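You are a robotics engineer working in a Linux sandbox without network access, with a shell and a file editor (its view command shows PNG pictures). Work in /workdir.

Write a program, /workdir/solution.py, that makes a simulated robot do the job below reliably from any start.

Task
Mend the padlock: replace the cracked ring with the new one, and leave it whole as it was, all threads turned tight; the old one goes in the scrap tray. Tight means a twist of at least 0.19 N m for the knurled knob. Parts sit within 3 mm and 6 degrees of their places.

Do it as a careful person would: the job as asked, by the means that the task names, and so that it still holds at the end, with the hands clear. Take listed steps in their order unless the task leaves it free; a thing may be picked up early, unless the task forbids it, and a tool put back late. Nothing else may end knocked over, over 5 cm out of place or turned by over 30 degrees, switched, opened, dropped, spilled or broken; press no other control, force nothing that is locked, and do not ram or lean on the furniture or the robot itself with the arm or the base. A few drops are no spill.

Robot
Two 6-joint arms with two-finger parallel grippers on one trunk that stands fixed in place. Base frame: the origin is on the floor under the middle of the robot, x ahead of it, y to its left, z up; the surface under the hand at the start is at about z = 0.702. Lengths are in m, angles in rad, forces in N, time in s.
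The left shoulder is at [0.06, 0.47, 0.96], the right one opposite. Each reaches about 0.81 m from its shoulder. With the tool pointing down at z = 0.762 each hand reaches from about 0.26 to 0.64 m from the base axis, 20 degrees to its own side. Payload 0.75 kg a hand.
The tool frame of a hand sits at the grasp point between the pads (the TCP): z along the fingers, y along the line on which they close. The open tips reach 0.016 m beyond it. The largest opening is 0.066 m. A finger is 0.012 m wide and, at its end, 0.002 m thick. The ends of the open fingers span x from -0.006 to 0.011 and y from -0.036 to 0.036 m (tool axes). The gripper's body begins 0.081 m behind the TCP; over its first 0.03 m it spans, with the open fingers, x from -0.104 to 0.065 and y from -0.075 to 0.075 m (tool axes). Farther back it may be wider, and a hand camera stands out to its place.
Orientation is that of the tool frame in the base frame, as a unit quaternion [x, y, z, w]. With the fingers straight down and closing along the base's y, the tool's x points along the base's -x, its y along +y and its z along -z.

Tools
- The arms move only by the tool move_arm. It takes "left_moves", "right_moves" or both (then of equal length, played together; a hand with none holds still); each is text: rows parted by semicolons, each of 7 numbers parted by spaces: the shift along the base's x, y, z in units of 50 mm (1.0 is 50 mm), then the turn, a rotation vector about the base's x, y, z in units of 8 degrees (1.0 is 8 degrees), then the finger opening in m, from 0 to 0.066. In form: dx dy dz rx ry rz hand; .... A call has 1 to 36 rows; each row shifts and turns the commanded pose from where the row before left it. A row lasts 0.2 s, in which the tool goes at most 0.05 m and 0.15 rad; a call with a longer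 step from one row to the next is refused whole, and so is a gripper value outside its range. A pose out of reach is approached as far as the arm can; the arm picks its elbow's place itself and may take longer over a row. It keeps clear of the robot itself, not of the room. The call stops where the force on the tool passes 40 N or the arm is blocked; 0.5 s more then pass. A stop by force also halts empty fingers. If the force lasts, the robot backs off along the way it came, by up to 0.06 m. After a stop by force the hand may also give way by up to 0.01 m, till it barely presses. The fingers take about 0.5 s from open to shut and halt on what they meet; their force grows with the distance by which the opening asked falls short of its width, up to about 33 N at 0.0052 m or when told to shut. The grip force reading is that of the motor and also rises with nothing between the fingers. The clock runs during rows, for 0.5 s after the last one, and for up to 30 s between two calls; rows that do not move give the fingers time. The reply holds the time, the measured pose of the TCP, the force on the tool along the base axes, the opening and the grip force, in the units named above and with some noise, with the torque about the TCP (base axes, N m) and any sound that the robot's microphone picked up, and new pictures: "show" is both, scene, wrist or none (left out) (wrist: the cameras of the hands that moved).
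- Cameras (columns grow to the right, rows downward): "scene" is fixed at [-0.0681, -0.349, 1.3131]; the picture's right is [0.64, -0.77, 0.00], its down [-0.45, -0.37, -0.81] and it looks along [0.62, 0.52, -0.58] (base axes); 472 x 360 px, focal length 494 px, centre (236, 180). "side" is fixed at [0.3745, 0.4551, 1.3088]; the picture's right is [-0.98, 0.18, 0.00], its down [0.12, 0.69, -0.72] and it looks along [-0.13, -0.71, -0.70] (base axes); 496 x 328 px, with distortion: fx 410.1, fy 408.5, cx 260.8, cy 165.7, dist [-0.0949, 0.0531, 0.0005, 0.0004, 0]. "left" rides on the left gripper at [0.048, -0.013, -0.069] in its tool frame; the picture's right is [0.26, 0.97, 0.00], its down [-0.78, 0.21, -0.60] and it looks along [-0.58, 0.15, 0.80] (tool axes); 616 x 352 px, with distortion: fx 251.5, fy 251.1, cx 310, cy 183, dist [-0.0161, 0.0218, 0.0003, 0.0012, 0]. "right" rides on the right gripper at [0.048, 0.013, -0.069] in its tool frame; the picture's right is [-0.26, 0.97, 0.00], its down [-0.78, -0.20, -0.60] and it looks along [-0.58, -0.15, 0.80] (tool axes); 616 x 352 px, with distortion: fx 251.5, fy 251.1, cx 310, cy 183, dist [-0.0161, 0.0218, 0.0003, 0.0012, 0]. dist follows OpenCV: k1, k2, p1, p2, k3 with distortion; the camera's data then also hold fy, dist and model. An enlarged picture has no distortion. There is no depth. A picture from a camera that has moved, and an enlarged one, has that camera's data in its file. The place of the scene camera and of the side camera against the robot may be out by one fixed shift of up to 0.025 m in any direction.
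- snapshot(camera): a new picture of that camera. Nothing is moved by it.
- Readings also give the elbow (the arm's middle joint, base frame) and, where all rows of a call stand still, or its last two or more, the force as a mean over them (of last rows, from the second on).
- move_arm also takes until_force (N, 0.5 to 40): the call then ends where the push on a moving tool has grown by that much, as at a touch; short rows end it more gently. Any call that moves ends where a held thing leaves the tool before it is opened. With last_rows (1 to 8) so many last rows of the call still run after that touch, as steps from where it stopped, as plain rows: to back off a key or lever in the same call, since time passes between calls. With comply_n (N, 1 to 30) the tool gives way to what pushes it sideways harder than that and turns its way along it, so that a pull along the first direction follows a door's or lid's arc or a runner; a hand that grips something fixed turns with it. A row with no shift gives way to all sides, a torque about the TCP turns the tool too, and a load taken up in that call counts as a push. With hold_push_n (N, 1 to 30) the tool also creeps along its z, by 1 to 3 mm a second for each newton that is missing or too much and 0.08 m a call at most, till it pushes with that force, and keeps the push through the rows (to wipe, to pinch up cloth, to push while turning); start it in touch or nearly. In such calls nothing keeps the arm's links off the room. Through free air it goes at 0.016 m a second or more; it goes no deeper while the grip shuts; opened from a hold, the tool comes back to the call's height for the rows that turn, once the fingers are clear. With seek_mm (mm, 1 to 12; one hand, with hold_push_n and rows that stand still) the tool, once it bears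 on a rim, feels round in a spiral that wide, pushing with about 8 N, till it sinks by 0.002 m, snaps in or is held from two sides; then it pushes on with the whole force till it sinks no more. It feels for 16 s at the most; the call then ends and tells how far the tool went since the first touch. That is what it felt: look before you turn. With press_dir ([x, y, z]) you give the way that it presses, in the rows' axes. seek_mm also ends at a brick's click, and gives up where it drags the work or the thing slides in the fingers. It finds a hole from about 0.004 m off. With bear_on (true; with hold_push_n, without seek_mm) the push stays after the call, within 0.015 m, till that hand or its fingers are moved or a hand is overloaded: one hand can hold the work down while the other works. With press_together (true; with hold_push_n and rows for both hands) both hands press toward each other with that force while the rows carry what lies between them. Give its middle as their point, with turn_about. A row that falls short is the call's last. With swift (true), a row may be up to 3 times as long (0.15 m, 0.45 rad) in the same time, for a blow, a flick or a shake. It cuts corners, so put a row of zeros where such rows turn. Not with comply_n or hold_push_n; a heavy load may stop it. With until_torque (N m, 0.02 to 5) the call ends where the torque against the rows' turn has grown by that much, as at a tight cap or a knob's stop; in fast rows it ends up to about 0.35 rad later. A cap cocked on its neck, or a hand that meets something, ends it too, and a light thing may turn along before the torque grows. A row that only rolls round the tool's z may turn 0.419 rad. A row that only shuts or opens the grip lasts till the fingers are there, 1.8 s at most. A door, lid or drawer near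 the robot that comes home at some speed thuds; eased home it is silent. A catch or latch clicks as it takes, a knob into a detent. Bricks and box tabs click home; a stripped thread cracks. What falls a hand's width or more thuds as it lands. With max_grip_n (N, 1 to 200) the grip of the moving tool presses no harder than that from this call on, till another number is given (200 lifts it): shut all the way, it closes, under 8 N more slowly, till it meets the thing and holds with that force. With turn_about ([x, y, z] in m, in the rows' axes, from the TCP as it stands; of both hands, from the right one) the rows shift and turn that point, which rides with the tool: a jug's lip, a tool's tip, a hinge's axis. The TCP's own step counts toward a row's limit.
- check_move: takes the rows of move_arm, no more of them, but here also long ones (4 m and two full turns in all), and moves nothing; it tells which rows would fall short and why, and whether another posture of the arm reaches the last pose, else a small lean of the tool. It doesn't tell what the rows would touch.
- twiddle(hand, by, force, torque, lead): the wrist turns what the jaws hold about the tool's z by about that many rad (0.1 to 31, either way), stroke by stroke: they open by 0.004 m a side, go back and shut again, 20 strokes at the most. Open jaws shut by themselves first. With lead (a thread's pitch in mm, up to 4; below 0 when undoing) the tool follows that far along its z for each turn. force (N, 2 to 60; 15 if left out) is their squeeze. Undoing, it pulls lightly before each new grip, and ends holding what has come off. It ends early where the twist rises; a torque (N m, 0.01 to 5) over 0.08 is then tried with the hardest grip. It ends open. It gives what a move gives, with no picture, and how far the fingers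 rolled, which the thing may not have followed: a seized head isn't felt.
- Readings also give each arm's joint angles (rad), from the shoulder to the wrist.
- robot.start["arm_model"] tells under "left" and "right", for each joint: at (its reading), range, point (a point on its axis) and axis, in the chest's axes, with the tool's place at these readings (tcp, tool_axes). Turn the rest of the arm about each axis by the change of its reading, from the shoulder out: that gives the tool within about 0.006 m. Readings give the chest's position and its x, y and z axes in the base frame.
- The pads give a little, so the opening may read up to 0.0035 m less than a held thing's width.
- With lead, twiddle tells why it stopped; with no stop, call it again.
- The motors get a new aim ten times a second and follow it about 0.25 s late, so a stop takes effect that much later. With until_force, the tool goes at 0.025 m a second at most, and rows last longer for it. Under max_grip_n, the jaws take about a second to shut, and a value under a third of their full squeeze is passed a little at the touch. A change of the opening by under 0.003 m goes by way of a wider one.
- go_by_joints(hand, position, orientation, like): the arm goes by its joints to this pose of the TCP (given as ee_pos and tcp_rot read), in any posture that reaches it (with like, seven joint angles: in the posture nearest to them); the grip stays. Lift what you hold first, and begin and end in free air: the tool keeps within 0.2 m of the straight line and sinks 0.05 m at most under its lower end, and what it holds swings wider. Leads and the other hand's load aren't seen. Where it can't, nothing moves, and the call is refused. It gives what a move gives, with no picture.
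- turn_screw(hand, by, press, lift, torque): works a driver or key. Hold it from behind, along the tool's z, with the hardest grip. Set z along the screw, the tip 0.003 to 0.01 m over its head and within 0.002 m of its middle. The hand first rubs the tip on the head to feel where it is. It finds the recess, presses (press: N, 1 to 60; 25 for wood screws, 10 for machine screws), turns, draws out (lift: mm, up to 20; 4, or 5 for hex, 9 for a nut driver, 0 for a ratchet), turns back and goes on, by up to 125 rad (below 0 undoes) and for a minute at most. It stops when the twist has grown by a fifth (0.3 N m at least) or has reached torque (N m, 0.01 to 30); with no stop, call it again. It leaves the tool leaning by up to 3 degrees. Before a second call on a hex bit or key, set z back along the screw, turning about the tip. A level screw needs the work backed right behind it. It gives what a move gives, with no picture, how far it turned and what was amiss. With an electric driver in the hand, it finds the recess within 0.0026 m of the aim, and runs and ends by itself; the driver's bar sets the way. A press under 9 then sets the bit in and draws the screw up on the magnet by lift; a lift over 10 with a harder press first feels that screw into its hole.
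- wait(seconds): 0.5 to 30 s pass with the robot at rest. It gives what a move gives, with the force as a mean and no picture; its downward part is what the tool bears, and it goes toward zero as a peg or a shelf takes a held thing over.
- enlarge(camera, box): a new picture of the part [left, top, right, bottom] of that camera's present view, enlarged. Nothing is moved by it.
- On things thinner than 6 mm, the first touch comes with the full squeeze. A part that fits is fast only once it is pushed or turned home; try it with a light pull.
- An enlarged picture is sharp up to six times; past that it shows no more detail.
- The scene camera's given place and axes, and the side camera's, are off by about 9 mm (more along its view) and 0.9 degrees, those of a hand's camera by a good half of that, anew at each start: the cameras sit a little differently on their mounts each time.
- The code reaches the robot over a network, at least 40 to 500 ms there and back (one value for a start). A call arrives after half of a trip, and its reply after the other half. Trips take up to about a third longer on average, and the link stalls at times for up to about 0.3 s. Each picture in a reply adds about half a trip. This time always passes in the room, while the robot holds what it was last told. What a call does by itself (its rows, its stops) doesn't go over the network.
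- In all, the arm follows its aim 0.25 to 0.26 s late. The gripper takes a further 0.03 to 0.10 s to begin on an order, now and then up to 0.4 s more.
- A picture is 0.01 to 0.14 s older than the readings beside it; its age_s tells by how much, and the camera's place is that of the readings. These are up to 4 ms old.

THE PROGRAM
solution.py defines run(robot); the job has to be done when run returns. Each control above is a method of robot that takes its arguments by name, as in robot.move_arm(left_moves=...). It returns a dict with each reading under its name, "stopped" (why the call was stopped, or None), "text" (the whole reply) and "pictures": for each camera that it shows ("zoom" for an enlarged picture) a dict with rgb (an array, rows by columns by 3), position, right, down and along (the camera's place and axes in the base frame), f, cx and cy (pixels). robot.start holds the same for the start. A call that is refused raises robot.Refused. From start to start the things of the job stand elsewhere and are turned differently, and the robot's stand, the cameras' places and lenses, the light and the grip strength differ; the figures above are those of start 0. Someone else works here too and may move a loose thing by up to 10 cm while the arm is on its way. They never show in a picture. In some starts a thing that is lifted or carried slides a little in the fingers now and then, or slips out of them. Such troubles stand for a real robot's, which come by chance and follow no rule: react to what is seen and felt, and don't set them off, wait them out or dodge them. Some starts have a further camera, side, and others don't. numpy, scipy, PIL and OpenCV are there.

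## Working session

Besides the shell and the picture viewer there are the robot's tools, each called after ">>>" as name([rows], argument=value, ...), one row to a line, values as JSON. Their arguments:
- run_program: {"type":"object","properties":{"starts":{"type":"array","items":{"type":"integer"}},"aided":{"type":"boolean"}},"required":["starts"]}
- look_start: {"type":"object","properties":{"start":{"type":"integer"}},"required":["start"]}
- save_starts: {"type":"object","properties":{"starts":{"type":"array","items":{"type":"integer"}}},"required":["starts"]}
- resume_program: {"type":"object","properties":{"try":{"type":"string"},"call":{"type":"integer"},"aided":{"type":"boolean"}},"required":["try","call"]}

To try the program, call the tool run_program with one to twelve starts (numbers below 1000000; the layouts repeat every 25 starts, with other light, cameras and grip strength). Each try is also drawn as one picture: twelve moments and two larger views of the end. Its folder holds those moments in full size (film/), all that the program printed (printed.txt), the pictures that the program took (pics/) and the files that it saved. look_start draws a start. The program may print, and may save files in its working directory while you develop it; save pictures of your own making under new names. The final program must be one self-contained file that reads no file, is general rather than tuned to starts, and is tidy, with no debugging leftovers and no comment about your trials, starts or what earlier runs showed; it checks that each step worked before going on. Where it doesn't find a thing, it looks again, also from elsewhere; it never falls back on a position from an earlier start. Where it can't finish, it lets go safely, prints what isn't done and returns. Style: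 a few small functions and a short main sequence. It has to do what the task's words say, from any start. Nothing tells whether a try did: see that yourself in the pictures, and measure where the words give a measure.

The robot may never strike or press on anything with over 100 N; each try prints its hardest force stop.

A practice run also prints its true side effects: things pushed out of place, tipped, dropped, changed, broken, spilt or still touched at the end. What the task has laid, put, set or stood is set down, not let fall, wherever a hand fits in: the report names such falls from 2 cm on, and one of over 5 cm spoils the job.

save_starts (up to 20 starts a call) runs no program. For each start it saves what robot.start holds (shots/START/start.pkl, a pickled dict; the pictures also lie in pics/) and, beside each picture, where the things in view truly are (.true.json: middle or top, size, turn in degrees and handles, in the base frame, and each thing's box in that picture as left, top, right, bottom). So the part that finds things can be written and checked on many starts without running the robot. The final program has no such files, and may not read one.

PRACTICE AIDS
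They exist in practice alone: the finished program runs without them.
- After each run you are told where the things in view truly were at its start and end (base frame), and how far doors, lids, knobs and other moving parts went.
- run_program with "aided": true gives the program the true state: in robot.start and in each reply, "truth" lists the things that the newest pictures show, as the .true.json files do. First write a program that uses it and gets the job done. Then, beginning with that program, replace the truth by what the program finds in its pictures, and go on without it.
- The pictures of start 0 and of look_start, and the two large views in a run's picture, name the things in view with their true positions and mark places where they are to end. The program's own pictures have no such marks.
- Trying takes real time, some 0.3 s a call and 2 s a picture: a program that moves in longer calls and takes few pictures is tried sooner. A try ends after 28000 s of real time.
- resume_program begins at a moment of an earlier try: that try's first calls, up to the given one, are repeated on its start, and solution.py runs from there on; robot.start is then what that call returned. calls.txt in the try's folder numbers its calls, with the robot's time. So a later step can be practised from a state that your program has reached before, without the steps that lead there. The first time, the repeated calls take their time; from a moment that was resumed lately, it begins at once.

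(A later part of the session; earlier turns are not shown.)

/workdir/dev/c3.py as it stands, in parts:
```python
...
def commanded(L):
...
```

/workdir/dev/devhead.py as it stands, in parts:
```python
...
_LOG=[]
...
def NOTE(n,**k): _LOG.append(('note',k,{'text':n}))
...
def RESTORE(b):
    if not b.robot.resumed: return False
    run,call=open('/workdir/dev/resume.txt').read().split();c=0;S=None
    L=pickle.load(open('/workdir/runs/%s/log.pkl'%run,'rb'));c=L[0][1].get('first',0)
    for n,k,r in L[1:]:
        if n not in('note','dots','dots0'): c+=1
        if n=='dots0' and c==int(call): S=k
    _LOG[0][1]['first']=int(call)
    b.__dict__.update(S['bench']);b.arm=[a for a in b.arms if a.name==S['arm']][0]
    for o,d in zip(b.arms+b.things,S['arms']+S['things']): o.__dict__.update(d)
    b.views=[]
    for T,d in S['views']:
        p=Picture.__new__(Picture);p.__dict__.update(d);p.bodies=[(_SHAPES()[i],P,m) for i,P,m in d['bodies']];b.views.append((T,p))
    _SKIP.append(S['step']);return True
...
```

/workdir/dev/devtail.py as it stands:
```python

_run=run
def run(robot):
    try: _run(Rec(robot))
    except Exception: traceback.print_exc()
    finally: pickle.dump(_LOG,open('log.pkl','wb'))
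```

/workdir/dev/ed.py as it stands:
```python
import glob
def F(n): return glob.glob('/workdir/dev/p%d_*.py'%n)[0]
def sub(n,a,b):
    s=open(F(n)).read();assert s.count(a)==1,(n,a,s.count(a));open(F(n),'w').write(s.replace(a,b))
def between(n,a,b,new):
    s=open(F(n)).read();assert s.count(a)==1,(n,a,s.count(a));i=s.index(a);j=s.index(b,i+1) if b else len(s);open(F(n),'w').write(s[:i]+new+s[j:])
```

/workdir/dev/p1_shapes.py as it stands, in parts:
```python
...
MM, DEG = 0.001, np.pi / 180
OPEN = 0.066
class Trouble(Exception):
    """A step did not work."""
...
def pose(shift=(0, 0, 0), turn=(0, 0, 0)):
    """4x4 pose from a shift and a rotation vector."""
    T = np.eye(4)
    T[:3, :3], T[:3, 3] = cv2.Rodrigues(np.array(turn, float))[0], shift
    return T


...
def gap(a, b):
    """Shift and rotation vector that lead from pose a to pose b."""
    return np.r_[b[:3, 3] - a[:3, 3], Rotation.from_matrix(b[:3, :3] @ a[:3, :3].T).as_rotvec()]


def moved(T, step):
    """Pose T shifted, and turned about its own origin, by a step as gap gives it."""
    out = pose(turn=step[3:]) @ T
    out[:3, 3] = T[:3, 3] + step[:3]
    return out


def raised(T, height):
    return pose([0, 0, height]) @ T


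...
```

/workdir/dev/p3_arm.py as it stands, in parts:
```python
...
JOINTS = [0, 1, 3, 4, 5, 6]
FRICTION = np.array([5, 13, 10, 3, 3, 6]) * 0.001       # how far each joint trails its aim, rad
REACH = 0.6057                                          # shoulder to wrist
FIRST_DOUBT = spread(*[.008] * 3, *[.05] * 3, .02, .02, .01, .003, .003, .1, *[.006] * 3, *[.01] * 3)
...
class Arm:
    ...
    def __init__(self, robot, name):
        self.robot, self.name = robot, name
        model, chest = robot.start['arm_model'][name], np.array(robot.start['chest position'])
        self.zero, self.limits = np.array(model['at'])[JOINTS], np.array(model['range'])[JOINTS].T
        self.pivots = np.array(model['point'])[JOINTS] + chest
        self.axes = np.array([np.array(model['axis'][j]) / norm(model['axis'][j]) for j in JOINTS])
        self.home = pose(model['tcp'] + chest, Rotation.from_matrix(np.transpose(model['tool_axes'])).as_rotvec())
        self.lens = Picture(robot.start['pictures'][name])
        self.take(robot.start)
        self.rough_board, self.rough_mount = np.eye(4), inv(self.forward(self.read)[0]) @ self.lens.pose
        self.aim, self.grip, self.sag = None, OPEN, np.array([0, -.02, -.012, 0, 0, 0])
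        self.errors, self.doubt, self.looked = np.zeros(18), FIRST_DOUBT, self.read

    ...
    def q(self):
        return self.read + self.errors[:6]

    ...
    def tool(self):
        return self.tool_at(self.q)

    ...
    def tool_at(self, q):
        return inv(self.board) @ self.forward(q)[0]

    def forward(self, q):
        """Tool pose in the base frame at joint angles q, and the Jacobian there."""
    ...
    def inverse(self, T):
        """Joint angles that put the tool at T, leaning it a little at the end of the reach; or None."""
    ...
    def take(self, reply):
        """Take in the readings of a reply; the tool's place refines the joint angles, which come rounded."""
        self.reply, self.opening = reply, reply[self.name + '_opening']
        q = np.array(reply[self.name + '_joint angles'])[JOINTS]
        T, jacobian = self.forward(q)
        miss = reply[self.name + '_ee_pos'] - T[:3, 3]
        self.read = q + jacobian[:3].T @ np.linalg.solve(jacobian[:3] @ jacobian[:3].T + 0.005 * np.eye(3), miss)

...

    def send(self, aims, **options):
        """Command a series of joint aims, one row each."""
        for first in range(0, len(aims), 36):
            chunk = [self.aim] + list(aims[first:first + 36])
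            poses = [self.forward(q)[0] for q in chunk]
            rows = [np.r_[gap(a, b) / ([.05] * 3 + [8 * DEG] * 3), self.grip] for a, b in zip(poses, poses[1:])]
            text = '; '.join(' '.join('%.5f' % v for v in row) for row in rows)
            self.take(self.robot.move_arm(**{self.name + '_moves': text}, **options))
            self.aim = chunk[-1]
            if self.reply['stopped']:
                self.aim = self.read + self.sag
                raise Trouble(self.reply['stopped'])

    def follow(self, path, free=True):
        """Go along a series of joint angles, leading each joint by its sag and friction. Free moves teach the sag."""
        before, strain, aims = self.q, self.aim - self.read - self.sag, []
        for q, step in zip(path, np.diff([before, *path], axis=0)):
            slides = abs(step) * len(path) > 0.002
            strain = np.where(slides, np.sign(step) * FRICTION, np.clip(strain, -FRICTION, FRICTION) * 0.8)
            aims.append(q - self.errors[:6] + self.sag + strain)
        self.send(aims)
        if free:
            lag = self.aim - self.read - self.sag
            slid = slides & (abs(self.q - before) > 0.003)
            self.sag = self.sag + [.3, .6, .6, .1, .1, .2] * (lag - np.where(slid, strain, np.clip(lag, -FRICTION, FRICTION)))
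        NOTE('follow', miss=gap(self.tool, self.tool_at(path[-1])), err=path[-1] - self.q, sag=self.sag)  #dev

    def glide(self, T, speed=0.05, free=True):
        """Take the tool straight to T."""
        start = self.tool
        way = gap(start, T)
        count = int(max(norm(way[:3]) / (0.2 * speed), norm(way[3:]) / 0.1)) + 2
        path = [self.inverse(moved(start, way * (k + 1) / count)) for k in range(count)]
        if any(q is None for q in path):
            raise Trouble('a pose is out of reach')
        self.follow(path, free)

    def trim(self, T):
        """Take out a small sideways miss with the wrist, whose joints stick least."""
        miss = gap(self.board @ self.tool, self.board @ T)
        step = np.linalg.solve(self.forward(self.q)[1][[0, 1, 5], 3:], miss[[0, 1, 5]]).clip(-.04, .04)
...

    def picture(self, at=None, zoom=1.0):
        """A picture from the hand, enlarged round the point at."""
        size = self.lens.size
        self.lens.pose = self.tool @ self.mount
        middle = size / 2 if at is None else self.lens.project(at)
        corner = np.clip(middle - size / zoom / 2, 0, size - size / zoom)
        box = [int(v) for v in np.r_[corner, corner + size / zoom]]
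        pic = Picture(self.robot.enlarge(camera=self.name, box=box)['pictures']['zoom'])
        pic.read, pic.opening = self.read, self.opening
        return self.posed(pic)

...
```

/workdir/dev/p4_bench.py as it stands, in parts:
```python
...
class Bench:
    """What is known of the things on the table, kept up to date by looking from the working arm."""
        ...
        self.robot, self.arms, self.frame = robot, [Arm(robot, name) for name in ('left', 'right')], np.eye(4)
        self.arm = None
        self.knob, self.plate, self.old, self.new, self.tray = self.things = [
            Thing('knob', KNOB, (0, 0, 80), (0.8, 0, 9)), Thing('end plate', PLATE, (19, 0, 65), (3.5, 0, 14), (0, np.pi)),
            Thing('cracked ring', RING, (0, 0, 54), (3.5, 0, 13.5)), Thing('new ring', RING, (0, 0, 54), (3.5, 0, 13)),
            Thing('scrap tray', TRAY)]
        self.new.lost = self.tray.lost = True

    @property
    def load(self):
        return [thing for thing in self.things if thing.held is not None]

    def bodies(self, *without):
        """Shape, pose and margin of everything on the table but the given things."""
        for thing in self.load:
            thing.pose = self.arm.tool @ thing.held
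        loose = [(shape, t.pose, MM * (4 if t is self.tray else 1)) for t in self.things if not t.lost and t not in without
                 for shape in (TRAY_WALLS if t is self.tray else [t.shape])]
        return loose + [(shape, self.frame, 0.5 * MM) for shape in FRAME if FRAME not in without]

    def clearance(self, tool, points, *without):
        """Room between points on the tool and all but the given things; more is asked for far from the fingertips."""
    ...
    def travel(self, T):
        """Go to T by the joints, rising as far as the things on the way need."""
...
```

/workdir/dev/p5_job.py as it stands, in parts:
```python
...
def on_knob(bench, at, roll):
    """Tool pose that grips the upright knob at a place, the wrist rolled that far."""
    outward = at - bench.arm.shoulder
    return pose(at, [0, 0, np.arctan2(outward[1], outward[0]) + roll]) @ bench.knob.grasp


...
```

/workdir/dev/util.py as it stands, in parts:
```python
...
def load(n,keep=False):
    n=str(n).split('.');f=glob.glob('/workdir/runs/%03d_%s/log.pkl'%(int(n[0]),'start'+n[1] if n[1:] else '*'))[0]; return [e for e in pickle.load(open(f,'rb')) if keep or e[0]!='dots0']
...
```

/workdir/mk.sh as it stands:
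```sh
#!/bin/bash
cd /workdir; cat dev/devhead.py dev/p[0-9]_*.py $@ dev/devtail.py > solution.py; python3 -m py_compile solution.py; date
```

```bash
cd /workdir && cat > /tmp/a.py <<'E'
import sys;sys.path.insert(0,'/workdir/dev')
from util import *
D=pickle.load(open('/tmp/rows.pkl','rb'))
T=[]
for name in D:
    R=[r for r in D[name]]
    lag=np.array([r['aims'][-1]-r['read'] for r in R])*1e3
    tau=np.array([r['J'][:3].T@r['F'] for r in R]);dq=np.array([r['read']-r['read0'] for r in R])*1e3
    # self-motion direction: wrist moves along shoulder-wrist line, tool pitch fixed
    free=np.array([r['grip']>0 for r in R]);last=np.array([r['aims'][-1]-(r['aims'][-2] if len(r['aims'])>1 else r['aim0']) for r in R])*1e3
    print(name,'axes y', (R[5]['J'][3:].T@R[5]['J'][3:,1]).round(2))
    for j in (0,1,2):
        A=np.c_[tau[:,j],lag[:,4],np.ones(len(R))];x=np.linalg.lstsq(A,lag[:,j],rcond=None)[0];print('  j',j,'lag = %.2f tau + %.2f lag5 + %.1f'%tuple(x),'res %.1f'%np.std(A@x-lag[:,j]))
    for j in range(6):
        c=[0,-.9,1.6,0,0,0][j]*0
        for lab,m in(('small',(abs(dq[:,j])>5)&(abs(dq[:,j])<40)),('large',abs(dq[:,j])>=40)):
            m=m&free&(last[:,j]*np.sign(dq[:,j])>1)
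            if m.sum()<5: continue
            A=np.c_[np.sign(dq[m,j]),np.ones(m.sum()),lag[m,4]*(j in(1,2))];x=np.linalg.lstsq(A,lag[m,j],rcond=None)[0];print('    j',j,lab,m.sum(),'F %.1f sag %.1f c5 %.2f'%tuple(x),'res %.1f'%np.std(A@x-lag[m,j]),end=' |')
        print()
E
python3 /tmp/a.py
```

```text
10.2 axes y [ 0.  1.  1. -0.  1. -0.]
  j 0 lag = -1.23 tau + 0.32 lag5 + 0.2 res 4.9
  j 1 lag = -7.55 tau + 2.45 lag5 + -21.9 res 14.3
  j 2 lag = -3.63 tau + -2.97 lag5 + -8.6 res 11.6
    j 0 large 25 F 6.6 sag -0.3 c5 0.00 res 1.6 |
    j 1 large 35 F 12.8 sag -19.7 c5 0.22 res 3.9 |
    j 2 small 9 F 9.7 sag -10.2 c5 -1.21 res 3.1 |    j 2 large 36 F 7.3 sag -9.4 c5 -1.26 res 4.3 |
    j 3 small 8 F 1.8 sag 0.2 c5 0.00 res 2.0 |    j 3 large 6 F 3.0 sag -0.8 c5 0.00 res 2.4 |
    j 4 small 6 F 0.1 sag 1.3 c5 0.00 res 0.9 |    j 4 large 33 F 2.0 sag 0.5 c5 0.00 res 3.6 |
    j 5 small 9 F 6.5 sag -2.9 c5 0.00 res 2.9 |    j 5 large 39 F 8.4 sag -1.8 c5 0.00 res 3.6 |
10.3 axes y [ 0.    1.    1.   -0.    1.   -0.05]
  j 0 lag = -1.29 tau + 0.03 lag5 + 0.3 res 2.7
  j 1 lag = -5.96 tau + 0.20 lag5 + -18.1 res 11.0
  j 2 lag = -6.48 tau + -0.86 lag5 + -11.2 res 4.5
    j 0 large 6 F 3.8 sag 0.7 c5 0.00 res 1.6 |
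    j 1 small 13 F 13.8 sag -21.7 c5 0.27 res 2.5 |    j 1 large 21 F 13.6 sag -21.6 c5 0.22 res 2.5 |
    j 2 small 49 F 6.5 sag -9.6 c5 -0.79 res 3.0 |    j 2 large 11 F 6.0 sag -10.3 c5 -1.35 res 1.1 |
    j 3 small 24 F 2.0 sag -0.2 c5 0.00 res 2.1 |
    j 4 small 41 F 2.8 sag 0.5 c5 0.00 res 4.9 |    j 4 large 21 F 3.6 sag 1.5 c5 0.00 res 4.1 |
    j 5 small 28 F 7.4 sag 4.6 c5 0.00 res 4.2 |    j 5 large 24 F 11.8 sag 2.4 c5 0.00 res 6.0 |
10.7 axes y [ 0.    1.    1.   -0.    1.   -0.03]
  j 0 lag = -1.12 tau + 0.10 lag5 + -0.1 res 1.6
  j 1 lag = -6.33 tau + 0.03 lag5 + -18.6 res 8.3
  j 2 lag = -5.46 tau + -0.64 lag5 + -8.8 res 4.3

    j 1 small 6 F 12.3 sag -21.0 c5 0.28 res 0.4 |    j 1 large 12 F 13.8 sag -21.0 c5 0.49 res 1.1 |
    j 2 small 8 F 6.6 sag -7.8 c5 -0.87 res 1.4 |    j 2 large 13 F 6.4 sag -8.5 c5 -0.93 res 1.1 |

    j 4 small 9 F 1.3 sag 0.2 c5 0.00 res 3.2 |    j 4 large 13 F 2.3 sag 2.3 c5 0.00 res 4.6 |
    j 5 small 6 F 2.3 sag -2.3 c5 0.00 res 2.0 |    j 5 large 11 F 7.3 sag -2.6 c5 0.00 res 3.6 |
10.20 axes y [ 0.    1.    1.    0.    1.   -0.02]
  j 0 lag = -0.48 tau + -0.11 lag5 + 0.0 res 2.3
  j 1 lag = -2.90 tau + 0.70 lag5 + -24.0 res 12.3
  j 2 lag = -4.35 tau + -1.33 lag5 + -9.3 res 4.6

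    j 1 small 21 F 15.3 sag -24.8 c5 0.64 res 3.2 |
    j 2 small 37 F 4.9 sag -10.1 c5 -1.34 res 3.2 |    j 2 large 15 F 0.5 sag -12.2 c5 -1.67 res 6.0 |

    j 4 small 28 F -1.2 sag -2.1 c5 0.00 res 6.2 |    j 4 large 12 F 2.6 sag -3.1 c5 0.00 res 12.1 |
    j 5 small 9 F 3.3 sag -3.3 c5 0.00 res 2.7 |    j 5 large 12 F 8.4 sag -2.0 c5 0.00 res 3.0 |
```

```bash
cd /workdir && python3 dev/log.py 10.3 300 330 -q -m | grep -v 'follow\|learn' | cut -c1-250; python3 dev/log.py 10.3 226 246 -q -m | grep -v 'follow\|learn' | cut -c1-200; cat > /tmp/a.py <<'E'
import sys;sys.path.insert(0,'/workdir/dev')
from util import *
for f in sorted(glob.glob('/workdir/runs/0[01][0678]_*')):
    n,s=f.split('/')[-1].split('_start');L=load(n+'.'+s);z={};F=[]
    for n_,k,r in L[1:]:
        if 'time' in r:
            for h in('left','right'):
                if h+'_moves' in k and h in z and .004<r[h+'_ee_pos'][2]-z[h] and r[h+'_grip_force']<3: F.append(r[h+'_force'][2])
                z[h]=r[h+'_ee_pos'][2]
    print(n,s,F[:14])
E
python3 /tmp/a.py
```

```text
300 move_arm 449.9 l [0.4289, 0.1018, 0.8185] F [4.4, -4.1, -0.1] M [0.02, 0.06, 0.05] g 0.0396 0.0 j3 1.20 j6 0.50  
301 move_arm 451.3 l [0.4285, 0.1027, 0.798] F [-0.1, -0.7, 0.1] M [0.03, 0.05, -0.07] g 0.0396 0.2 j3 1.21 j6 0.50  
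302 move_arm 452.4 l [0.428, 0.1022, 0.7985] F [2.2, -1.5, -1.2] M [-0.01, 0.0, 0.04] g 0.0396 0.0 j3 1.22 j6 0.50  
303 move_arm 453.5 l [0.4276, 0.1013, 0.7985] F [0.8, 1.0, -0.7] M [0.09, 0.0, -0.01] g 0.0396 0.0 j3 1.22 j6 0.50  
304 move_arm 454.6 l [0.4293, 0.0998, 0.7988] F [0.9, -0.1, -0.9] M [0.0, 0.05, 0.04] g 0.0396 0.1 j3 1.22 j6 0.50  
305 move_arm 456.3 l [0.4296, 0.0997, 0.7989] F [0.88, -1.14, -0.27] M [-0.05, 0.08, 0.11] g 0.0257 32.7 j3 1.22 j6 0.50  
306 move_arm 457.6 l [0.4295, 0.0998, 0.799] F [0.88, -0.11, 0.08] M [-0.01, -0.03, 0.08] g 0.0257 32.9 j3 1.22 j6 0.47  
306   # twist lag=[  1.7 -33.6  -5.1  -0.6  -5.   -7.7] q=0.473 torque=[-0.01, -0.03, 0.08]
307 move_arm 458.9 l [0.4295, 0.1002, 0.799] F [-0.59, 0.61, 0.1] M [0.01, -0.05, 0.32] g 0.0257 33.2 j3 1.22 j6 0.45  
307   # twist lag=[  2.9 -33.3  -5.6  -2.6  -5.6 -14.7] q=0.45 torque=[0.01, -0.05, 0.32]
308 move_arm 460.2 l [0.4295, 0.1002, 0.7989] F [0.96, -1.58, -0.16] M [-0.02, 0.11, 0.38] g 0.0257 32.9 j3 1.22 j6 0.43  
308   # twist lag=[  2.9 -32.4  -7.6  -2.6  -3.1 -23.7] q=0.429 torque=[-0.02, 0.11, 0.38]
309 move_arm 461.4 l [0.4296, 0.1002, 0.7989] F [0.23, -0.4, -0.1] M [0.04, -0.01, 0.35] g 0.0257 33.0 j3 1.22 j6 0.39  
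309   # twist lag=[  3.7 -32.5  -7.4  -4.3  -3.  -13.7] q=0.389 torque=[0.04, -0.01, 0.35]
310 move_arm 462.7 l [0.4298, 0.1, 0.7989] F [0.53, -1.59, 0.08] M [0.06, 0.06, 0.35] g 0.0257 33.3 j3 1.22 j6 0.36  
310   # twist lag=[  3.1 -32.4  -7.7  -2.5  -1.2 -19.7] q=0.365 torque=[0.06, 0.06, 0.35]
311 move_arm 464.1 l [0.4297, 0.1, 0.799] F [0.89, -0.94, -0.07] M [0.04, 0.01, 0.32] g 0.0259 32.5 j3 1.22 j6 0.33  
311   # twist lag=[  3.6 -32.1  -7.9  -4.4  -1.5 -10.7] q=0.326 torque=[0.04, 0.01, 0.32]
312 move_arm 465.4 l [0.43, 0.0998, 0.7991] F [1.27, -1.74, -0.07] M [0.01, 0.14, 0.3] g 0.0259 32.7 j3 1.22 j6 0.30  
312   # twist lag=[  3.1 -31.6  -8.4  -2.5   0.7 -18.7] q=0.304 torque=[0.01, 0.14, 0.3]
313 move_arm 466.6 l [0.4301, 0.0996, 0.7991] F [2.36, -2.22, -0.05] M [0.09, -0.03, 0.29] g 0.0259 32.8 j3 1.22 j6 0.26  
313   # twist lag=[  3.6 -31.6  -8.3  -4.3   1.8  -8.7] q=0.264 torque=[0.09, -0.03, 0.29]
314 move_arm 468.0 l [0.4298, 0.0998, 0.7992] F [0.47, -1.31, -0.01] M [-0.17, -0.03, 0.27] g 0.0259 32.9 j3 1.22 j6 0.24  
314   # twist lag=[  3.5 -31.3  -8.7  -4.4   0.3 -10.7] q=0.236 torque=[-0.17, -0.03, 0.27]
315 move_arm 469.3 l [0.43, 0.0995, 0.7991] F [1.64, -2.36, -0.11] M [0.06, 0.08, 0.3] g 0.0259 32.7 j3 1.23 j6 0.21  
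315   # twist lag=[  2.8 -30.2 -11.2  -2.6   5.3 -15.7] q=0.211 torque=[0.06, 0.08, 0.3]
316 move_arm 470.6 l [0.4296, 0.0997, 0.7992] F [0.25, -0.87, -0.06] M [-0.1, -0.02, 0.24] g 0.0259 33.2 j3 1.23 j6 0.18  
316   # twist lag=[  2.5 -30.4 -10.4  -2.7   2.  -14.7] q=0.18 torque=[-0.1, -0.02, 0.24]
317 move_arm 471.9 l [0.4295, 0.0997, 0.7993] F [1.12, -1.15, -0.07] M [0.02, -0.03, 0.23] g 0.0259 32.9 j3 1.23 j6 0.15  
317   # twist lag=[  2.4 -30.1 -10.6  -2.8   1.7 -12.7] q=0.148 torque=[0.02, -0.03, 0.23]
318 move_arm 473.2 l [0.4291, 0.0996, 0.7991] F [0.94, -0.88, -0.02] M [0.07, -0.02, 0.22] g 0.0259 32.8 j3 1.23 j6 0.11  
318   # twist lag=[  2.4 -30.3 -11.   -4.8   1.5  -7.7] q=0.113 torque=[0.07, -0.02, 0.22]
319 move_arm 474.5 l [0.429, 0.0996, 0.7991] F [0.72, -0.84, -0.12] M [0.02, -0.02, 0.18] g 0.0257 32.9 j3 1.23 j6 0.08  
319   # twist lag=[  2.3 -30.2 -11.1  -4.8   1.4  -4.7] q=0.08 torque=[0.02, -0.02, 0.18]
321 move_arm 475.9 l [0.43, 0.0996, 0.7993] F [1.09, -1.09, -1.75] M [-0.02, -0.04, 0.01] g 0.0396 0.1 j3 1.23 j6 0.08  
322 move_arm 477.9 l [0.4298, 0.1007, 0.8478] F [0.2, -0.8, -2.1] M [-0.01, 0.0, -0.01] g 0.0396 0.0 j3 1.19 j6 0.08  
226   # frame T=[ 0.1 -0.2  0. ] yaw 0.1 tilt 0.0 share=0.7059
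226   # inspect thing=knob step=[-0.5 -0.6  1.5][-0.6  1.   0.2] share=0.7684 T=[ 0.6 78.2 50. ] yaw -85.8 tilt 1.3
226   # held step=[ 1.3 -0.5 -1.2][ 1.2 -0.2 89.7]
227 move_arm 324.4 l [0.4265, 0.1021, 0.8236] F [-1.6, 2.7, -0.4] M [-0.04, 0.0, -0.06] g 0.0257 33.1 j3 1.23 j6 2.60  
228   # frame T=[ 0.1 -0.2  0. ] yaw 0.1 tilt 0.0 share=0
228   # inspect thing=knob step=[-0.3 -0.  -0.3][-1.7 -0.5  0.1] share=0.7895 T=[ -0.4  -0.1 105. ] yaw 103.4 tilt 1.9
228   # held step=[ 1.3 -0.2 -0.9][ 0.1  1.8 -0.1]
229 move_arm 326.1 l [0.4277, 0.1013, 0.8133] F [-2.2, 2.6, -0.4] M [-0.02, 0.0, 0.0] g 0.0257 33.2 j3 1.19 j6 2.62  
230 move_arm 327.2 l [0.4277, 0.1012, 0.8133] F [-2.2, 1.3, -0.4] M [-0.04, -0.02, 0.01] g 0.0257 32.7 j3 1.19 j6 2.62  
231 move_arm 328.4 l [0.4278, 0.1011, 0.8133] F [0.5, -0.4, -0.7] M [0.01, 0.06, -0.03] g 0.0257 32.5 j3 1.19 j6 2.62  
232 move_arm 329.4 l [0.4278, 0.101, 0.8132] F [-1.0, 1.1, -0.8] M [0.01, 0.03, -0.04] g 0.0257 32.8 j3 1.19 j6 2.62  
233 move_arm 330.6 l [0.4271, 0.1018, 0.8133] F [-2.4, 2.4, 0.1] M [-0.06, -0.02, -0.01] g 0.0257 33.3 j3 1.18 j6 2.62  
234 move_arm 331.7 l [0.4268, 0.1019, 0.8091] F [1.2, -1.0, 0.1] M [0.02, 0.0, -0.01] g 0.0257 33.0 j3 1.20 j6 2.62  
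235 move_arm 332.8 l [0.4277, 0.1009, 0.8075] F [-5.1, 4.3, 2.9] M [-0.01, 0.06, -0.01] g 0.0257 32.9 j3 1.19 j6 2.62  
235   # lowered miss=[-0.5  0.8 -0.6][ 0.2  0.2 -0. ]
237 move_arm 336.5 l [0.4275, 0.0985, 0.807] F [-1.8, 1.7, 2.1] M [0.1, 0.01, 0.08] g 0.0254 33.3 j3 1.18 j6 -2.57  
237   # started T=[ 1.8 -1.7 88.1] yaw 166.4 tilt 2.1
239 move_arm 337.9 l [0.4269, 0.0993, 0.8074] F [-0.4, -0.2, -7.8] M [-0.14, -0.01, -0.03] g 0.0254 33.2 j3 1.18 j6 -2.57  
239   # pull step=[-0.7  0.8  0.4][ 0.3  0.3 -0.2]
240 move_arm 339.1 l [0.427, 0.0993, 0.8077] F [1.1, -0.9, -6.8] M [-0.19, 0.05, -0.06] g 0.0254 32.8 j3 1.18 j6 -2.56  
240   # pull step=[-0.6  0.8  0.7][0.3 0.2 0.5]
241 move_arm 340.4 l [0.4279, 0.0985, 0.8076] F [-3.3, 1.8, 2.3] M [0.11, -0.01, 0.06] g 0.0254 32.9 j3 1.18 j6 -2.57  
241   # STEP step=tighten thing=knob
242 move_arm 344.1 l [0.428, 0.0985, 0.8049] F [-0.3, 1.5, 0.4] M [-0.04, -0.01, -0.01] g 0.0403 0.0 j3 1.19 j6 2.58  
243   # frame T=[ 0.1 -0.2  0. ] yaw 0.1 tilt 0.0 share=0
243   # inspect thing=knob step=[-1.4  0.9 -0.2][-0. -0. -0.] share=0.6333 T=[ 0.4 -0.8 87.9] yaw 166.4 tilt 2.1
244 move_arm 345.6 l [0.4274, 0.1011, 0.806] F [2.3, -3.1, -1.4] M [0.03, 0.02, -0.03] g 0.0403 0.1 j3 1.23 j6 2.60  
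245 move_arm 350.3 l [0.4268, 0.1026, 0.8066] F [1.2, -2.2, 0.2] M [0.11, -0.02, 0.07] g 0.0259 9.3 j3 1.23 j6 -2.58  
246 move_arm 354.0 l [0.4266, 0.1025, 0.8062] F [0.7, -1.9, -1.2] M [0.0, -0.03, -0.03] g 0.0398 0.1 j3 1.23 j6 2.57  
006 0 []
006 1 []
006 11 [0.2]
006 14 [-0.9]
006 18 [-1.2]
006 19 []
006 20 [0.3]
006 21 [-1.3]
006 23 [-0.2]
006 4 [0.4]
006 6 [-0.5]
006 8 [-1.0]
007 3 [-1.1]
007 7 []
008 2 [-3.0, -0.9, -1.8, 0.4, -1.6, -1.4, -0.6, -0.4, -1.1, -0.2, -1.5]
008 20 [0.9, -0.8, -0.5, -1.3, -0.1, -0.2, -0.5]
008 3 [-1.3, -1.7, -1.7, -0.7, -1.3, -1.4]
008 7 [-0.3, -1.5, -2.0, -1.7, -0.9, -1.3]
010 2 [-1.4, -0.8, -1.2, -1.1, -0.6, -0.6, -1.0, 0.5, -0.7, -1.3, -0.3, -0.3, -1.5, -1.3]
010 20 [-1.4, -1.9, -0.9, -0.2, -0.7, -1.4, 0.3, -0.6, -0.8, -1.6, 0.5, -1.0, -1.6, -0.6]
010 3 [0.0, 0.0, -0.3, -1.0, 0.3, -0.6, 1.1, -0.5, -1.8, -1.7, -2.5, -0.5, -0.6, -0.1]
010 7 [-1.4, 0.3, -1.9, -1.3, -1.6, -1.6, -0.8, -0.9]
```

```bash
cd /workdir && python3 dev/log.py 10.3 284 300 -q -m | grep -v 'follow\|learn\|frame' | cut -c1-330; cat runs/010_start3/printed.txt
```

```text
284   # inspect thing=knob step=[-0.7  0.3 -0.1][-0.  0.  0.] share=0.6356 T=[ 0.2  0.  81.8] yaw 166.4 tilt 2.1
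285 move_arm 431.5 l [0.4294, 0.1, 0.8036] F [-1.9, 2.2, 0.4] M [-0.01, -0.03, -0.04] g 0.0396 0.1 j3 1.22 j6 2.60  
286 move_arm 432.6 l [0.4268, 0.1021, 0.8007] F [1.2, -0.9, 0.5] M [0.05, 0.04, -0.05] g 0.0396 0.1 j3 1.23 j6 2.60  
287 move_arm 433.8 l [0.4266, 0.1022, 0.8003] F [1.1, -0.7, 0.6] M [0.02, 0.04, -0.01] g 0.0396 0.0 j3 1.23 j6 2.60  
288 move_arm 434.9 l [0.4259, 0.1021, 0.7979] F [2.0, -0.5, 0.0] M [0.02, -0.01, -0.01] g 0.0396 0.1 j3 1.24 j6 2.60  
289 move_arm 436.0 l [0.4273, 0.1014, 0.8011] F [-2.1, 1.1, -0.9] M [-0.04, -0.05, 0.08] g 0.0396 0.1 j3 1.22 j6 2.59  
290 move_arm 439.5 l [0.4237, 0.1017, 0.8019] F [-1.5, 0.6, 0.8] M [-0.01, -0.05, -0.02] g 0.0254 7.5 j3 1.22 j6 0.11 stopped in row 9 (left hand): the torque grew by the amount asked; the commanded pose is now the measured one ['stopped in row 9 (left hand): the torque grew by the amount asked; the commanded pose is now the mea
292 move_arm 440.7 l [0.4234, 0.102, 0.802] F [-1.71, 1.72, -0.54] M [-0.04, 0.01, -0.04] g 0.0396 0.0 j3 1.22 j6 0.13  
293 move_arm 442.2 l [0.4237, 0.1024, 0.8303] F [0.6, -0.3, -0.6] M [-0.03, -0.05, -0.06] g 0.0396 0.1 j3 1.20 j6 0.14  
294 go_by_joints 443.2 l [0.4233, 0.1035, 0.8289] F [2.1, -1.8, 0.0] M [-0.01, 0.04, 0.0] g 0.0396 0.0 j3 1.21 j6 0.14  
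295 move_arm 444.9 l [0.4281, 0.1001, 0.8294] F [-1.7, 2.9, -0.1] M [-0.02, 0.01, -0.04] g 0.0396 0.0 j3 1.20 j6 0.51  
296   # inspect thing=knob step=[ 0.5  0.  -1.8][0. 0. 0.] share=0.6458 T=[ 0.7  0.  80. ] yaw 166.4 tilt 2.1
297 move_arm 446.6 l [0.4276, 0.103, 0.8183] F [0.3, -0.6, 1.2] M [0.02, 0.01, 0.04] g 0.0396 0.1 j3 1.22 j6 0.50  
298 move_arm 447.7 l [0.4276, 0.1026, 0.8145] F [-2.4, 1.7, -0.3] M [0.06, -0.02, 0.05] g 0.0396 0.0 j3 1.22 j6 0.50  
299 move_arm 448.8 l [0.4308, 0.0999, 0.8212] F [-2.9, 2.0, -0.1] M [-0.04, -0.01, 0.06] g 0.0396 0.1 j3 1.19 j6 0.50  
300 move_arm 449.9 l [0.4289, 0.1018, 0.8185] F [4.4, -4.1, -0.1] M [0.02, 0.06, 0.05] g 0.0396 0.0 j3 1.20 j6 0.50  
the knob is not where it should be
the knob is not where it should be; trying again
stopped in row 9 (left hand): the torque grew by the amount asked; the commanded pose is now the measured one
```

```bash
cd /workdir && mkdir -p dev/v10 && cp dev/p[0-9]_*.py dev/v10/ && cat > /tmp/e.py <<'E'
exec(open('dev/ed.py').read())
sub(3,"FRICTION = np.array([5, 13, 10, 3, 3, 6]) * 0.001       # how far each joint trails its aim, rad\n",
"""FRICTION = np.array([4, 13, 6, 2, 2, 7]) * 0.001        # how far each joint trails its aim, rad
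GIVE = np.array([0, -4, -1.8, 0, 0, 0]) * 0.001         # how far it sags under each newton in the hand
JITTER = np.array([0, .4, -1.3, 0, 1, 0])               # how the joints stray together from one move to the next
""")
sub(3,"self.aim, self.grip, self.sag = None, OPEN, np.array([0, -.02, -.012, 0, 0, 0])","self.aim, self.grip, self.burden, self.droop = None, OPEN, 0, np.array([0, -.021, -.01, 0, 0, 0])")
sub(3,"""    @property
    def board(self):""","""    @property
    def sag(self):
        return self.droop + self.burden * GIVE

    @property
    def board(self):""")
sub(3,"""        self.reply, self.opening = reply, reply[self.name + '_opening']
""","""        self.stopped, self.opening = reply['stopped'], reply[self.name + '_opening']
        self.pull, self.twist = -reply[self.name + '_force'][2], reply[self.name + '_wrist_torque'][2]
""")
between(3,"    def send(self, aims","    def picture(self",'''    def send(self, aims, **options):
        """Command a series of joint aims, one row each."""
        for first in range(0, len(aims), 36):
            chunk = [self.aim] + list(aims[first:first + 36])
            poses = [self.forward(q)[0] for q in chunk]
            rows = [np.r_[gap(a, b) / ([.05] * 3 + [8 * DEG] * 3), self.grip] for a, b in zip(poses, poses[1:])]
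            text = '; '.join(' '.join('%.5f' % v for v in row) for row in rows)
            self.take(self.robot.move_arm(**{self.name + '_moves': text}, **options))
            self.aim = self.read + self.sag if self.stopped else chunk[-1]
            if self.stopped and 'torque grew' not in self.stopped:
                raise Trouble(self.stopped)

    def follow(self, path, free=True):
        """Go along a series of joint angles, leading each joint by its sag and friction. Free moves teach the sag."""
        before, steps = self.q, np.diff([self.q, *path], axis=0)
        leads = np.sign(steps) * FRICTION * (abs(steps) * len(path) > 0.002)
        self.send(path + leads - self.errors[:6] + self.sag)
        if free:
            lag = self.aim - self.read - self.sag - leads[-1]
            self.droop = self.droop + 0.25 * (leads[-1] != 0) * (abs(self.q - before) > 0.005) * (lag - lag[4] * JITTER)
        NOTE('follow', miss=gap(self.tool, self.tool_at(path[-1])), err=path[-1] - self.q, sag=self.sag)  #dev

    def glide(self, T, speed=0.05, free=True):
        """Take the tool straight to T."""
        start = self.tool
        way = gap(start, T)
        count = int(max(norm(way[:3]) / (0.2 * speed), norm(way[3:]) / 0.1)) + 2
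        path = [self.inverse(moved(start, way * (k + 1) / count)) for k in range(count)]
        if any(q is None for q in path):
            raise Trouble('a pose is out of reach')
        self.follow(path, free)

    def nudge(self, miss, free=True):
        """Take out a small miss with shoulder and wrist alone, leaning the tool a little: the other joints stray more."""
        step, turn = np.zeros(6), self.board[:3, :3]
        jacobian = self.forward(self.q)[1][np.ix_([0, 1, 2, 5], [1, 3, 4, 5])]
        step[[1, 3, 4, 5]] = np.linalg.solve(jacobian, np.r_[turn @ miss[:3], miss[5]]).clip(-.08, .08)
        self.follow([self.q + step / 2, self.q + step], free)

    def settle(self, T, within=1.2 * MM, level=1.3 * MM):
        """Take the tool straight to T and go on correcting till it is that near, sideways and in height."""
        for tries in range(14):
            miss, ease = gap(self.tool, T), 1 + 0.1 * max(tries - 4, 0)
            NOTE('settle', miss=miss)  #dev
            miss[2] *= abs(miss[2]) > level * ease
            if norm(miss[3:5]) > 2 * DEG * ease or norm(miss * [1, 1, .5, 0, 0, .06]) > 6 * MM:
                self.glide(T)
            elif miss[2] or norm(miss * [1, 1, 0, 0, 0, .02]) > within * ease:
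                self.nudge(miss)
            else:
                return
        if norm(gap(self.tool, T)[:3]) > 4 * MM:
            raise Trouble('something is in the way of the hand')

    def lower(self, T):
        """Feel down to T in short steps, stopping at what is in the way; gives the height that is left."""
        for height in np.arange(-1.5 * MM, self.tool[2, 3] - T[2, 3] - MM, 4 * MM)[::-1]:
            self.nudge(gap(self.tool, raised(T, height)), free=False)
            NOTE('lower', miss=gap(self.tool, raised(T, height)), pull=self.pull)  #dev
            if self.tool[2, 3] - T[2, 3] > height + 2.5 * MM and self.pull < -2.5:
                break
        NOTE('lowered', miss=gap(self.tool, T))  #dev
        return self.tool[2, 3] - T[2, 3]

    def roll(self, turn, pace=0.41, **options):
        """Open or shut the fingers as grip says, then roll the wrist."""
        self.send(np.linspace(self.aim, self.aim + [0, 0, 0, 0, 0, turn], int(abs(turn) / pace) + 2), **options)

    def relax(self):
        """Aim where the joints are, so that they stay there best."""
        self.send([self.read + self.sag])

    def set_grip(self, opening, **options):
        self.grip = opening
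        self.send([self.aim], **options)

''')
E
python3 /tmp/e.py; cat > dev/x4.py <<'E'
def run(robot):
    b=Bench(robot);RESTORE(b);a=b.arm;f=open('out.txt','w')
    np.set_printoptions(precision=1,suppress=True,linewidth=200)
    for roll in (0,1.3,2.6,-1.,-2.6,.5):
        T=raised(on_knob(b,b.knob.pose[:3,3],roll),0.03)
        b.travel(raised(T,.03));n=len(_LOG)
        a.settle(raised(T,.02),.6*MM)
        print('settle',[np.round(k['miss'][:3]*1e3,1).tolist() for m,k,r in _LOG[n:] if r['text']=='settle'],file=f);n=len(_LOG)
        a.lower(T)
        print(' lower',[np.round(k['miss'][:3]*1e3,1).tolist()+[k['pull']] for m,k,r in _LOG[n:] if r['text']=='lower'],gap(a.tool,T)[3:]/DEG,file=f)
        t=a.tool;a.relax();a.roll(-np.sign(a.q[5])*3);print(' roll',gap(t,a.tool)[:3]*1e3,'sag',a.sag*1e3,file=f)
    f.close()
E
python3 - <<'E'
s=open('/workdir/dev/devhead.py').read()
s=s.replace("for o,d in zip(b.arms+b.things,S['arms']+S['things']): o.__dict__.update(d)","for o,d in zip(b.arms+b.things,S['arms']+S['things']): o.__dict__.update({k:v for k,v in d.items() if k not in('sag','weight')})")
open('/workdir/dev/devhead.py','w').write(s)
import pickle;print(pickle.load(open('/workdir/shots/0/start.pkl','rb')).keys())
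E
echo "010_start20 7" > dev/resume.txt; ./mk.sh dev/x4.py
```

```text
dict_keys(['stopped', 'text', 'time', 'left_ee_pos', 'left_tcp_rot', 'left_force', 'left_wrist_torque', 'left_opening', 'left_grip_force', 'left_joint angles', 'left_elbow', 'right_ee_pos', 'right_tcp_rot', 'right_force', 'right_wrist_torque', 'right_opening', 'right_grip_force', 'right_joint angles', 'right_elbow', 'chest position', 'chest axes', 'pictures', 'arm_model'])
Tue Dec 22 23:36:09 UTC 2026
```

>>> resume_program(try="010_start20", call=7, aided=true)

```text
start 20: the program ran to its end; ended at 140 s after 90 calls; force stops 0; side effects: none; picture: runs/016_start20/film.png
truly, at the start (base frame, m): letter ring middle [0.475, 0.05, 0.73], turned -90.0 degrees; letter ring middle [0.475, 0.05, 0.742], turned -90.0 degrees; letter ring middle [0.475, 0.05, 0.754], turned -90.0 degrees; new ring middle [0.482, 0.226, 0.715], turned -139.0 degrees; end plate middle [0.494, 0.05, 0.777], turned -90.0 degrees; knurled knob middle [0.475, 0.05, 0.792], turned -90.0 degrees; cracked ring middle [0.475, 0.05, 0.766], turned -90.0 degrees; scrap top [0.475, -0.065, 0.716], turned -90.0 degrees; padlock frame middle [0.494, 0.05, 0.751], turned -90.0 degrees; mending board middle [0.475, 0.05, 0.711], turned -90.0 degrees; scrap tray middle [0.475, -0.065, 0.723], turned -90.0 degrees
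truly, at the end (base frame, m): letter ring middle [0.475, 0.05, 0.73], turned -90.0 degrees; letter ring middle [0.475, 0.05, 0.742], turned -90.0 degrees; letter ring middle [0.475, 0.05, 0.754], turned -90.0 degrees; new ring middle [0.482, 0.226, 0.715], turned -139.0 degrees; end plate middle [0.494, 0.05, 0.777], turned -90.0 degrees; knurled knob middle [0.475, 0.05, 0.792], turned -90.0 degrees; cracked ring middle [0.475, 0.05, 0.766], turned -90.0 degrees; scrap top [0.475, -0.065, 0.716], turned -90.0 degrees; padlock frame middle [0.494, 0.05, 0.751], turned -90.0 degrees; mending board middle [0.475, 0.05, 0.711], turned -90.0 degrees; scrap tray middle [0.475, -0.065, 0.723], turned -90.0 degrees; striped rag middle [0.87, 0.17, 0.956], its own corners [[0.837, 0.352, 0.942], [0.798, 0.044, 0.942], [0.966, 0.057, 0.942], [0.984, 0.244, 0.942]], 60% lying open; large screwdriver middle [0.841, -0.085, 0.955], turned 96.0 degrees
```

```bash
cd /workdir && cat runs/016*/out.txt runs/016*/printed.txt
```

```text
settle [[0.9, -0.8, -8.5], [1.0, -0.7, 2.1], [0.0, 0.0, 1.3], [0.0, -0.1, 2.1], [-0.1, 0.0, 2.3], [0.5, -0.6, 0.0], [-0.7, 0.4, -0.0], [-0.8, 0.5, -0.0], [0.6, -0.6, 3.4], [0.3, 0.3, 2.2], [0.6, -0.1, 0.0]]
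 lower [[1.5, -1.3, 5.0, -0.5], [0.8, -0.8, 5.9, 0.4], [0.2, 0.5, 2.1, 0.2], [-0.4, 0.0, 0.6, -0.1], [-0.9, 0.3, 1.1, -0.5]] [-0.   0.3 -0.1]
 roll [-0.4 -0.1 -1. ] sag [ -0.4 -21.2 -11.2   1.1   0.    1. ]
settle [[-0.7, -0.0, -16.8], [0.7, -1.9, 3.3], [0.3, -0.2, -0.0]]
 lower [[0.6, -0.0, 0.9, 0.5], [0.0, 0.4, -0.2, -0.6], [-0.7, 0.4, 1.5, -0.4], [1.0, -0.5, 2.2, 0.1], [-0.1, 0.5, -1.6, -0.8], [-0.8, 0.9, -1.7, -0.1]] [-0.2 -0.7 -0.1]
 roll [ 0.5 -1.   4.5] sag [ -0.4 -20.4 -13.6   0.7   0.    1.1]
settle [[1.3, -2.9, -6.1], [0.4, 0.0, 0.0]]
 lower [[0.2, 0.4, 4.1, -1.2], [1.1, -0.5, 5.2, 1.7], [0.3, -0.5, 2.5, 0.7], [0.3, -0.7, 6.1, 0.2], [1.3, -0.8, 3.5, 1.0], [-0.1, -0.1, 2.2, 1.6]] [ 1.2  0.7 -0.1]
 roll [-1.7  1.1 -4.6] sag [ -0.4 -18.8 -17.7   0.7   0.    0.4]
settle [[-0.3, -2.1, -8.5], [-0.3, 0.5, -0.0], [0.4, 0.3, 1.5], [-0.8, 0.5, 2.3], [-0.2, -0.4, 2.2], [0.0, -0.3, -0.0]]
 lower [[-1.0, 0.2, 3.0, -0.9], [-0.7, -0.2, -0.9, 0.7], [0.4, -0.7, 2.3, 0.1], [-0.4, -0.0, -0.3, -0.5], [-0.6, 0.3, -0.2, -0.4], [0.6, -1.2, 4.1, -0.0]] [ 0.8 -0.2 -0. ]
 roll [-2.   1.6 -7.7] sag [ -0.4 -17.7 -19.8  -0.3   0.   -0.6]
settle [[-0.9, -1.5, -6.9], [0.8, -0.7, 5.8], [0.2, 0.3, 4.0], [0.1, -0.6, 3.4], [-0.2, 0.2, 2.4], [-0.3, 0.2, 2.2], [-0.2, 0.1, 2.0], [-0.3, -0.4, 2.0], [-0.8, 1.0, 2.0], [-0.8, 1.0, 0.0], [-0.3, 0.3, 5.8], [-1.1, 0.1, 2.2], [-0.1, 0.6, 0.0]]
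 lower [[0.2, -0.3, 0.9, -0.5], [-1.0, 0.3, 2.7, -0.1], [-0.4, -0.4, 3.5, -0.7], [-0.9, 0.1, -0.2, 0.1], [-1.6, 1.4, -2.7, 0.1]] [ 3.2  2.5 -0. ]
 roll [-0.5  0.6 -3.6] sag [ -0.4 -20.9 -19.9  -0.3   0.   -0.5]
settle [[-1.0, -1.2, -9.3], [-0.6, 1.8, -1.5], [-0.1, -0.1, 6.3], [-0.5, 0.4, 3.5], [-0.0, 0.3, 2.2], [-0.2, 0.4, 1.8], [-0.3, 0.5, 0.0]]
 lower [[-0.1, -0.5, 3.3, -0.4], [-0.5, -0.4, -0.3, -0.9], [-1.2, 0.3, 2.4, -0.7], [-0.9, -0.3, 2.3, -0.2], [-1.1, -0.2, 1.5, -0.7]] [ 1.   0.7 -0.1]
 roll [-0.3  1.3 -6.6] sag [ -0.4 -20.6 -20.6  -0.6   0.   -0.5]
```

```bash
cd /workdir && cat > /tmp/a.py <<'E'
import sys;sys.path.insert(0,'/workdir/dev')
from c3 import *
np.set_printoptions(precision=0,formatter={'float':lambda v:'%4.0f'%v})
def lags(name):
    L=load(name);C=commanded(L);out=[]
    h=[ 'left' if 'left_moves' in k else 'right' for n,k,r in L if n=='move_arm'][-1];m=L[0][2]['arm_model'][h]
    C=C[1:]
    for (T0,q0,r0),(T,q,r) in zip(C,C[1:]):
        a=ik(m,T[:3,3],T[:3,:3],q);out.append((a-q,q-q0,q,r[h+'_grip_force']))
    return out
for f in sorted(glob.glob('/workdir/runs/006*')):
    O=lags('6.'+f.split('start')[1]);print(f[-8:],' | '.join('%+d:%d %+d:%d'%(np.sign(d[1]),l[1]*1e3,np.sign(d[2]),(l[2]+1.3*l[4])*1e3) for l,d,q,g in O[:6]))
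for l,d,q,g in lags('16.20')[:60]: print(d[[1,2,4]]*1e3,l[[1,2,4]]*1e3,'%4.0f'%((l[2]+2*l[4])*1e3),end='   \n'[:3+(np.random.rand()<2)])
E
python3 /tmp/a.py | head -12;  python3 /tmp/a.py | tail -60 | paste - - -
```

```text
6_start0 
6_start1 
_start11 
_start14 
_start18 
_start19 
_start20 
_start21 
_start23 
6_start4 
6_start6 
6_start8 
6_start0 	6_start1 	_start11 
_start14 	_start18 	_start19 
_start20 	_start21 	_start23 
6_start4 	6_start6 	6_start8 
```

```bash
cd /workdir && cat > /tmp/a.py <<'E'
import sys;sys.path.insert(0,'/workdir/dev')
from c3 import *
np.set_printoptions(precision=0,formatter={'float':lambda v:'%4.0f'%v})
def lags(L):
    C=commanded(L);out=[]
    h=[ 'left' if 'left_moves' in k else 'right' for n,k,r in L if n=='move_arm'][-1];m=L[0][2]['arm_model'][h]
    for (T0,q0,r0),(T,q,r) in zip(C,C[1:]):
        a=ik(m,T[:3,3],T[:3,:3],q);out.append((a-q,q-q0,q,r[h+'_grip_force']))
    return out
A=[e for e in load('10.20') if e[0] not in('note','dots')][:8]
for l,d,q,g in lags(A+load('16.20')[1:])[3:78]: print(d[[1,2,4]]*1e3,l[[1,2,4]]*1e3,'%4.0f %4.0f'%((l[1]-l[4])*1e3,(l[2]+2*l[4])*1e3))
E
python3 /tmp/a.py | pr -3 -t -w 170; grep -c go_by runs/006_start1/calls.txt
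```

```text
[ 367 -642  277] [ -15	-10   -8]   -7	-25		 [   5	  3    0] [  -8	 -19	2]  -11	 -15		  [   0	   6  -10] [  -0  -26	 3]   -4  -19
[   8	15  -21] [  -2	-29    7]   -9	-15		 [   0	  0   -7] [  -4	 -15   -0]   -4	 -15		  [   7	   0   -5] [  -3  -21	 0]   -3  -21
[   0	-2   -5] [ -36	-10    0]  -36	-10		 [   5	  4   -9] [  -2	 -19	5]   -7	  -9		  [   0	  26  -23] [   4  -48	21]  -17   -5
[  -7	18  -12] [ -28	-30   15]  -43	  0		 [   0	 -4    2] [ -20	 -12   -2]  -18	 -15		  [   0	  19  -14] [ -16  -39	15]  -31  -10
[  -1	 2   -2] [ -36	-15    5]  -41	 -5		 [   0	-14    7] [ -20	   2   -9]  -11	 -15		  [   0	   9   -5] [ -16  -48	20]  -36   -9
[  -6	 8   -1] [ -31	-21    7]  -38	 -8		 [ -52	 35   28] [ -28	 -25   -1]  -27	 -26		  [  -3	 -86   96] [ -15  -64	29]  -44   -5
[   0	-7    1] [ -20	 -5   -6]  -14	-17		 [ -14	 27  -19] [ -19	 -50   21]  -40	  -8		  [  -5	 -33   30] [ -10  -50	19]  -29  -12
[   0	 0   -1] [ -20	-13    7]  -27	  1		 [   0	 22  -39] [   5	 -41   17]  -12	  -7		  [   0	  44  -44] [   9  -66	34]  -25    1
[   0	16   -7] [ -20	-29   14]  -34	 -1		 [   0	 18  -19] [  -4	 -36   17]  -21	  -3		  [ -13	  19  -18] [ -27  -40	20]  -47   -1
[  -5	 5   -7] [ -34	-18    7]  -41	 -5		 [   0	 17  -12] [ -19	 -36   14]  -32	  -9		  [ -15	  28  -20] [ -23  -49	27]  -50    5
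[   0	 0    3] [ -37	-13    2]  -39	 -9		 [  -2	  7  -12] [ -32	 -26	6]  -38	 -14		  [ -11	  17  -16] [ -27  -38	18]  -45   -1
[  -2	30  -23] [   0	-43   16]  -15	-12		 [   0	 26  -26] [  -3	 -44   22]  -25	  -1		  [   0	   0	0] [ -36  -21	 6]  -42   -8
[   4	11  -19] [ -25	-24    8]  -33	 -7		 [  -9	 21  -16] [ -26	 -40   15]  -41	 -10		  [  -1	   2	0] [ -35  -23	 7]  -41  -10
[   0	 0   -7] [ -37	-12    3]  -40	 -7		 [   0	 11  -19] [ -17	 -29   10]  -27	 -10		  [ -11	  21  -18] [ -24  -42	23]  -48    4
[   7	-4    2] [ -11	 -8   -2]  -10	-12		 [   0	 14  -13] [ -19	 -33   14]  -32	  -6		  [  -5	  10  -15] [ -31  -30	18]  -49    5
[   3	 7  -14] [  -5	-20   10]  -15	 -1		 [  -2	  3    2] [ -17	 -36   12]  -28	 -13		  [   0	   0	0] [ -36  -20	12]  -47    3
[   0	19  -16] [ -20	-32   16]  -36	  1		 [  30 -183  173] [   7	 -52   18]  -11	 -16		  [  -4	  20  -16] [ -16  -40	26]  -42   11
[   0  -14   11] [ -20	-18    5]  -25	 -7		 [   2	 26  -35] [  10	 -47   21]  -11	  -5		  [ -12	  10   -7] [ -30  -31	18]  -48    5
[ -14  -84   91] [ -35	 -7    1]  -36	 -4		 [   0	  5   -2] [ -17	 -26	8]  -25	 -10		  [  -3	   7   -4] [ -33  -27	13]  -46   -2
[  -5  -15   24] [ -31	  1  -13]  -18	-26		 [  -5	 13  -14] [ -27	 -34   16]  -43	  -2		  [   1	  14  -13] [  -2  -35	13]  -15   -9
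[  11	45  -38] [ -15	  2  -14]   -2	-25		 [  -7	 15   -7] [ -26	 -37   16]  -42	  -5		  [   4	  12  -23] [  -6  -33	17]  -24    2
[   1  -12    5] [ -39	 -3  -12]  -27	-27		 [   0	 -7    7] [ -34	 -15   -5]  -29	 -24		  [   0	  16  -14] [  -6  -37	20]  -26    4
[   7	-7    3] [ -11	 -8   -7]   -4	-23		 [  -2	 14  -21] [  -0	 -35   18]  -18	   0		  [   0	   0   -5] [ -20  -21	 5]  -25  -11
[   7	-5   -3] [  -8	-10   -3]   -4	-17		 [   0	  2    2] [ -14	 -22	4]  -18	 -14		  [   0	   5  -13] [  -0  -25	13]  -13    1
[   6	12  -16] [  -5	-27   12]  -17	 -3		 [   3	 17  -16] [   2	 -38   12]   -9	 -15		  [   2	   4   -3] [ -22  -24	 4]  -26  -17
0
```

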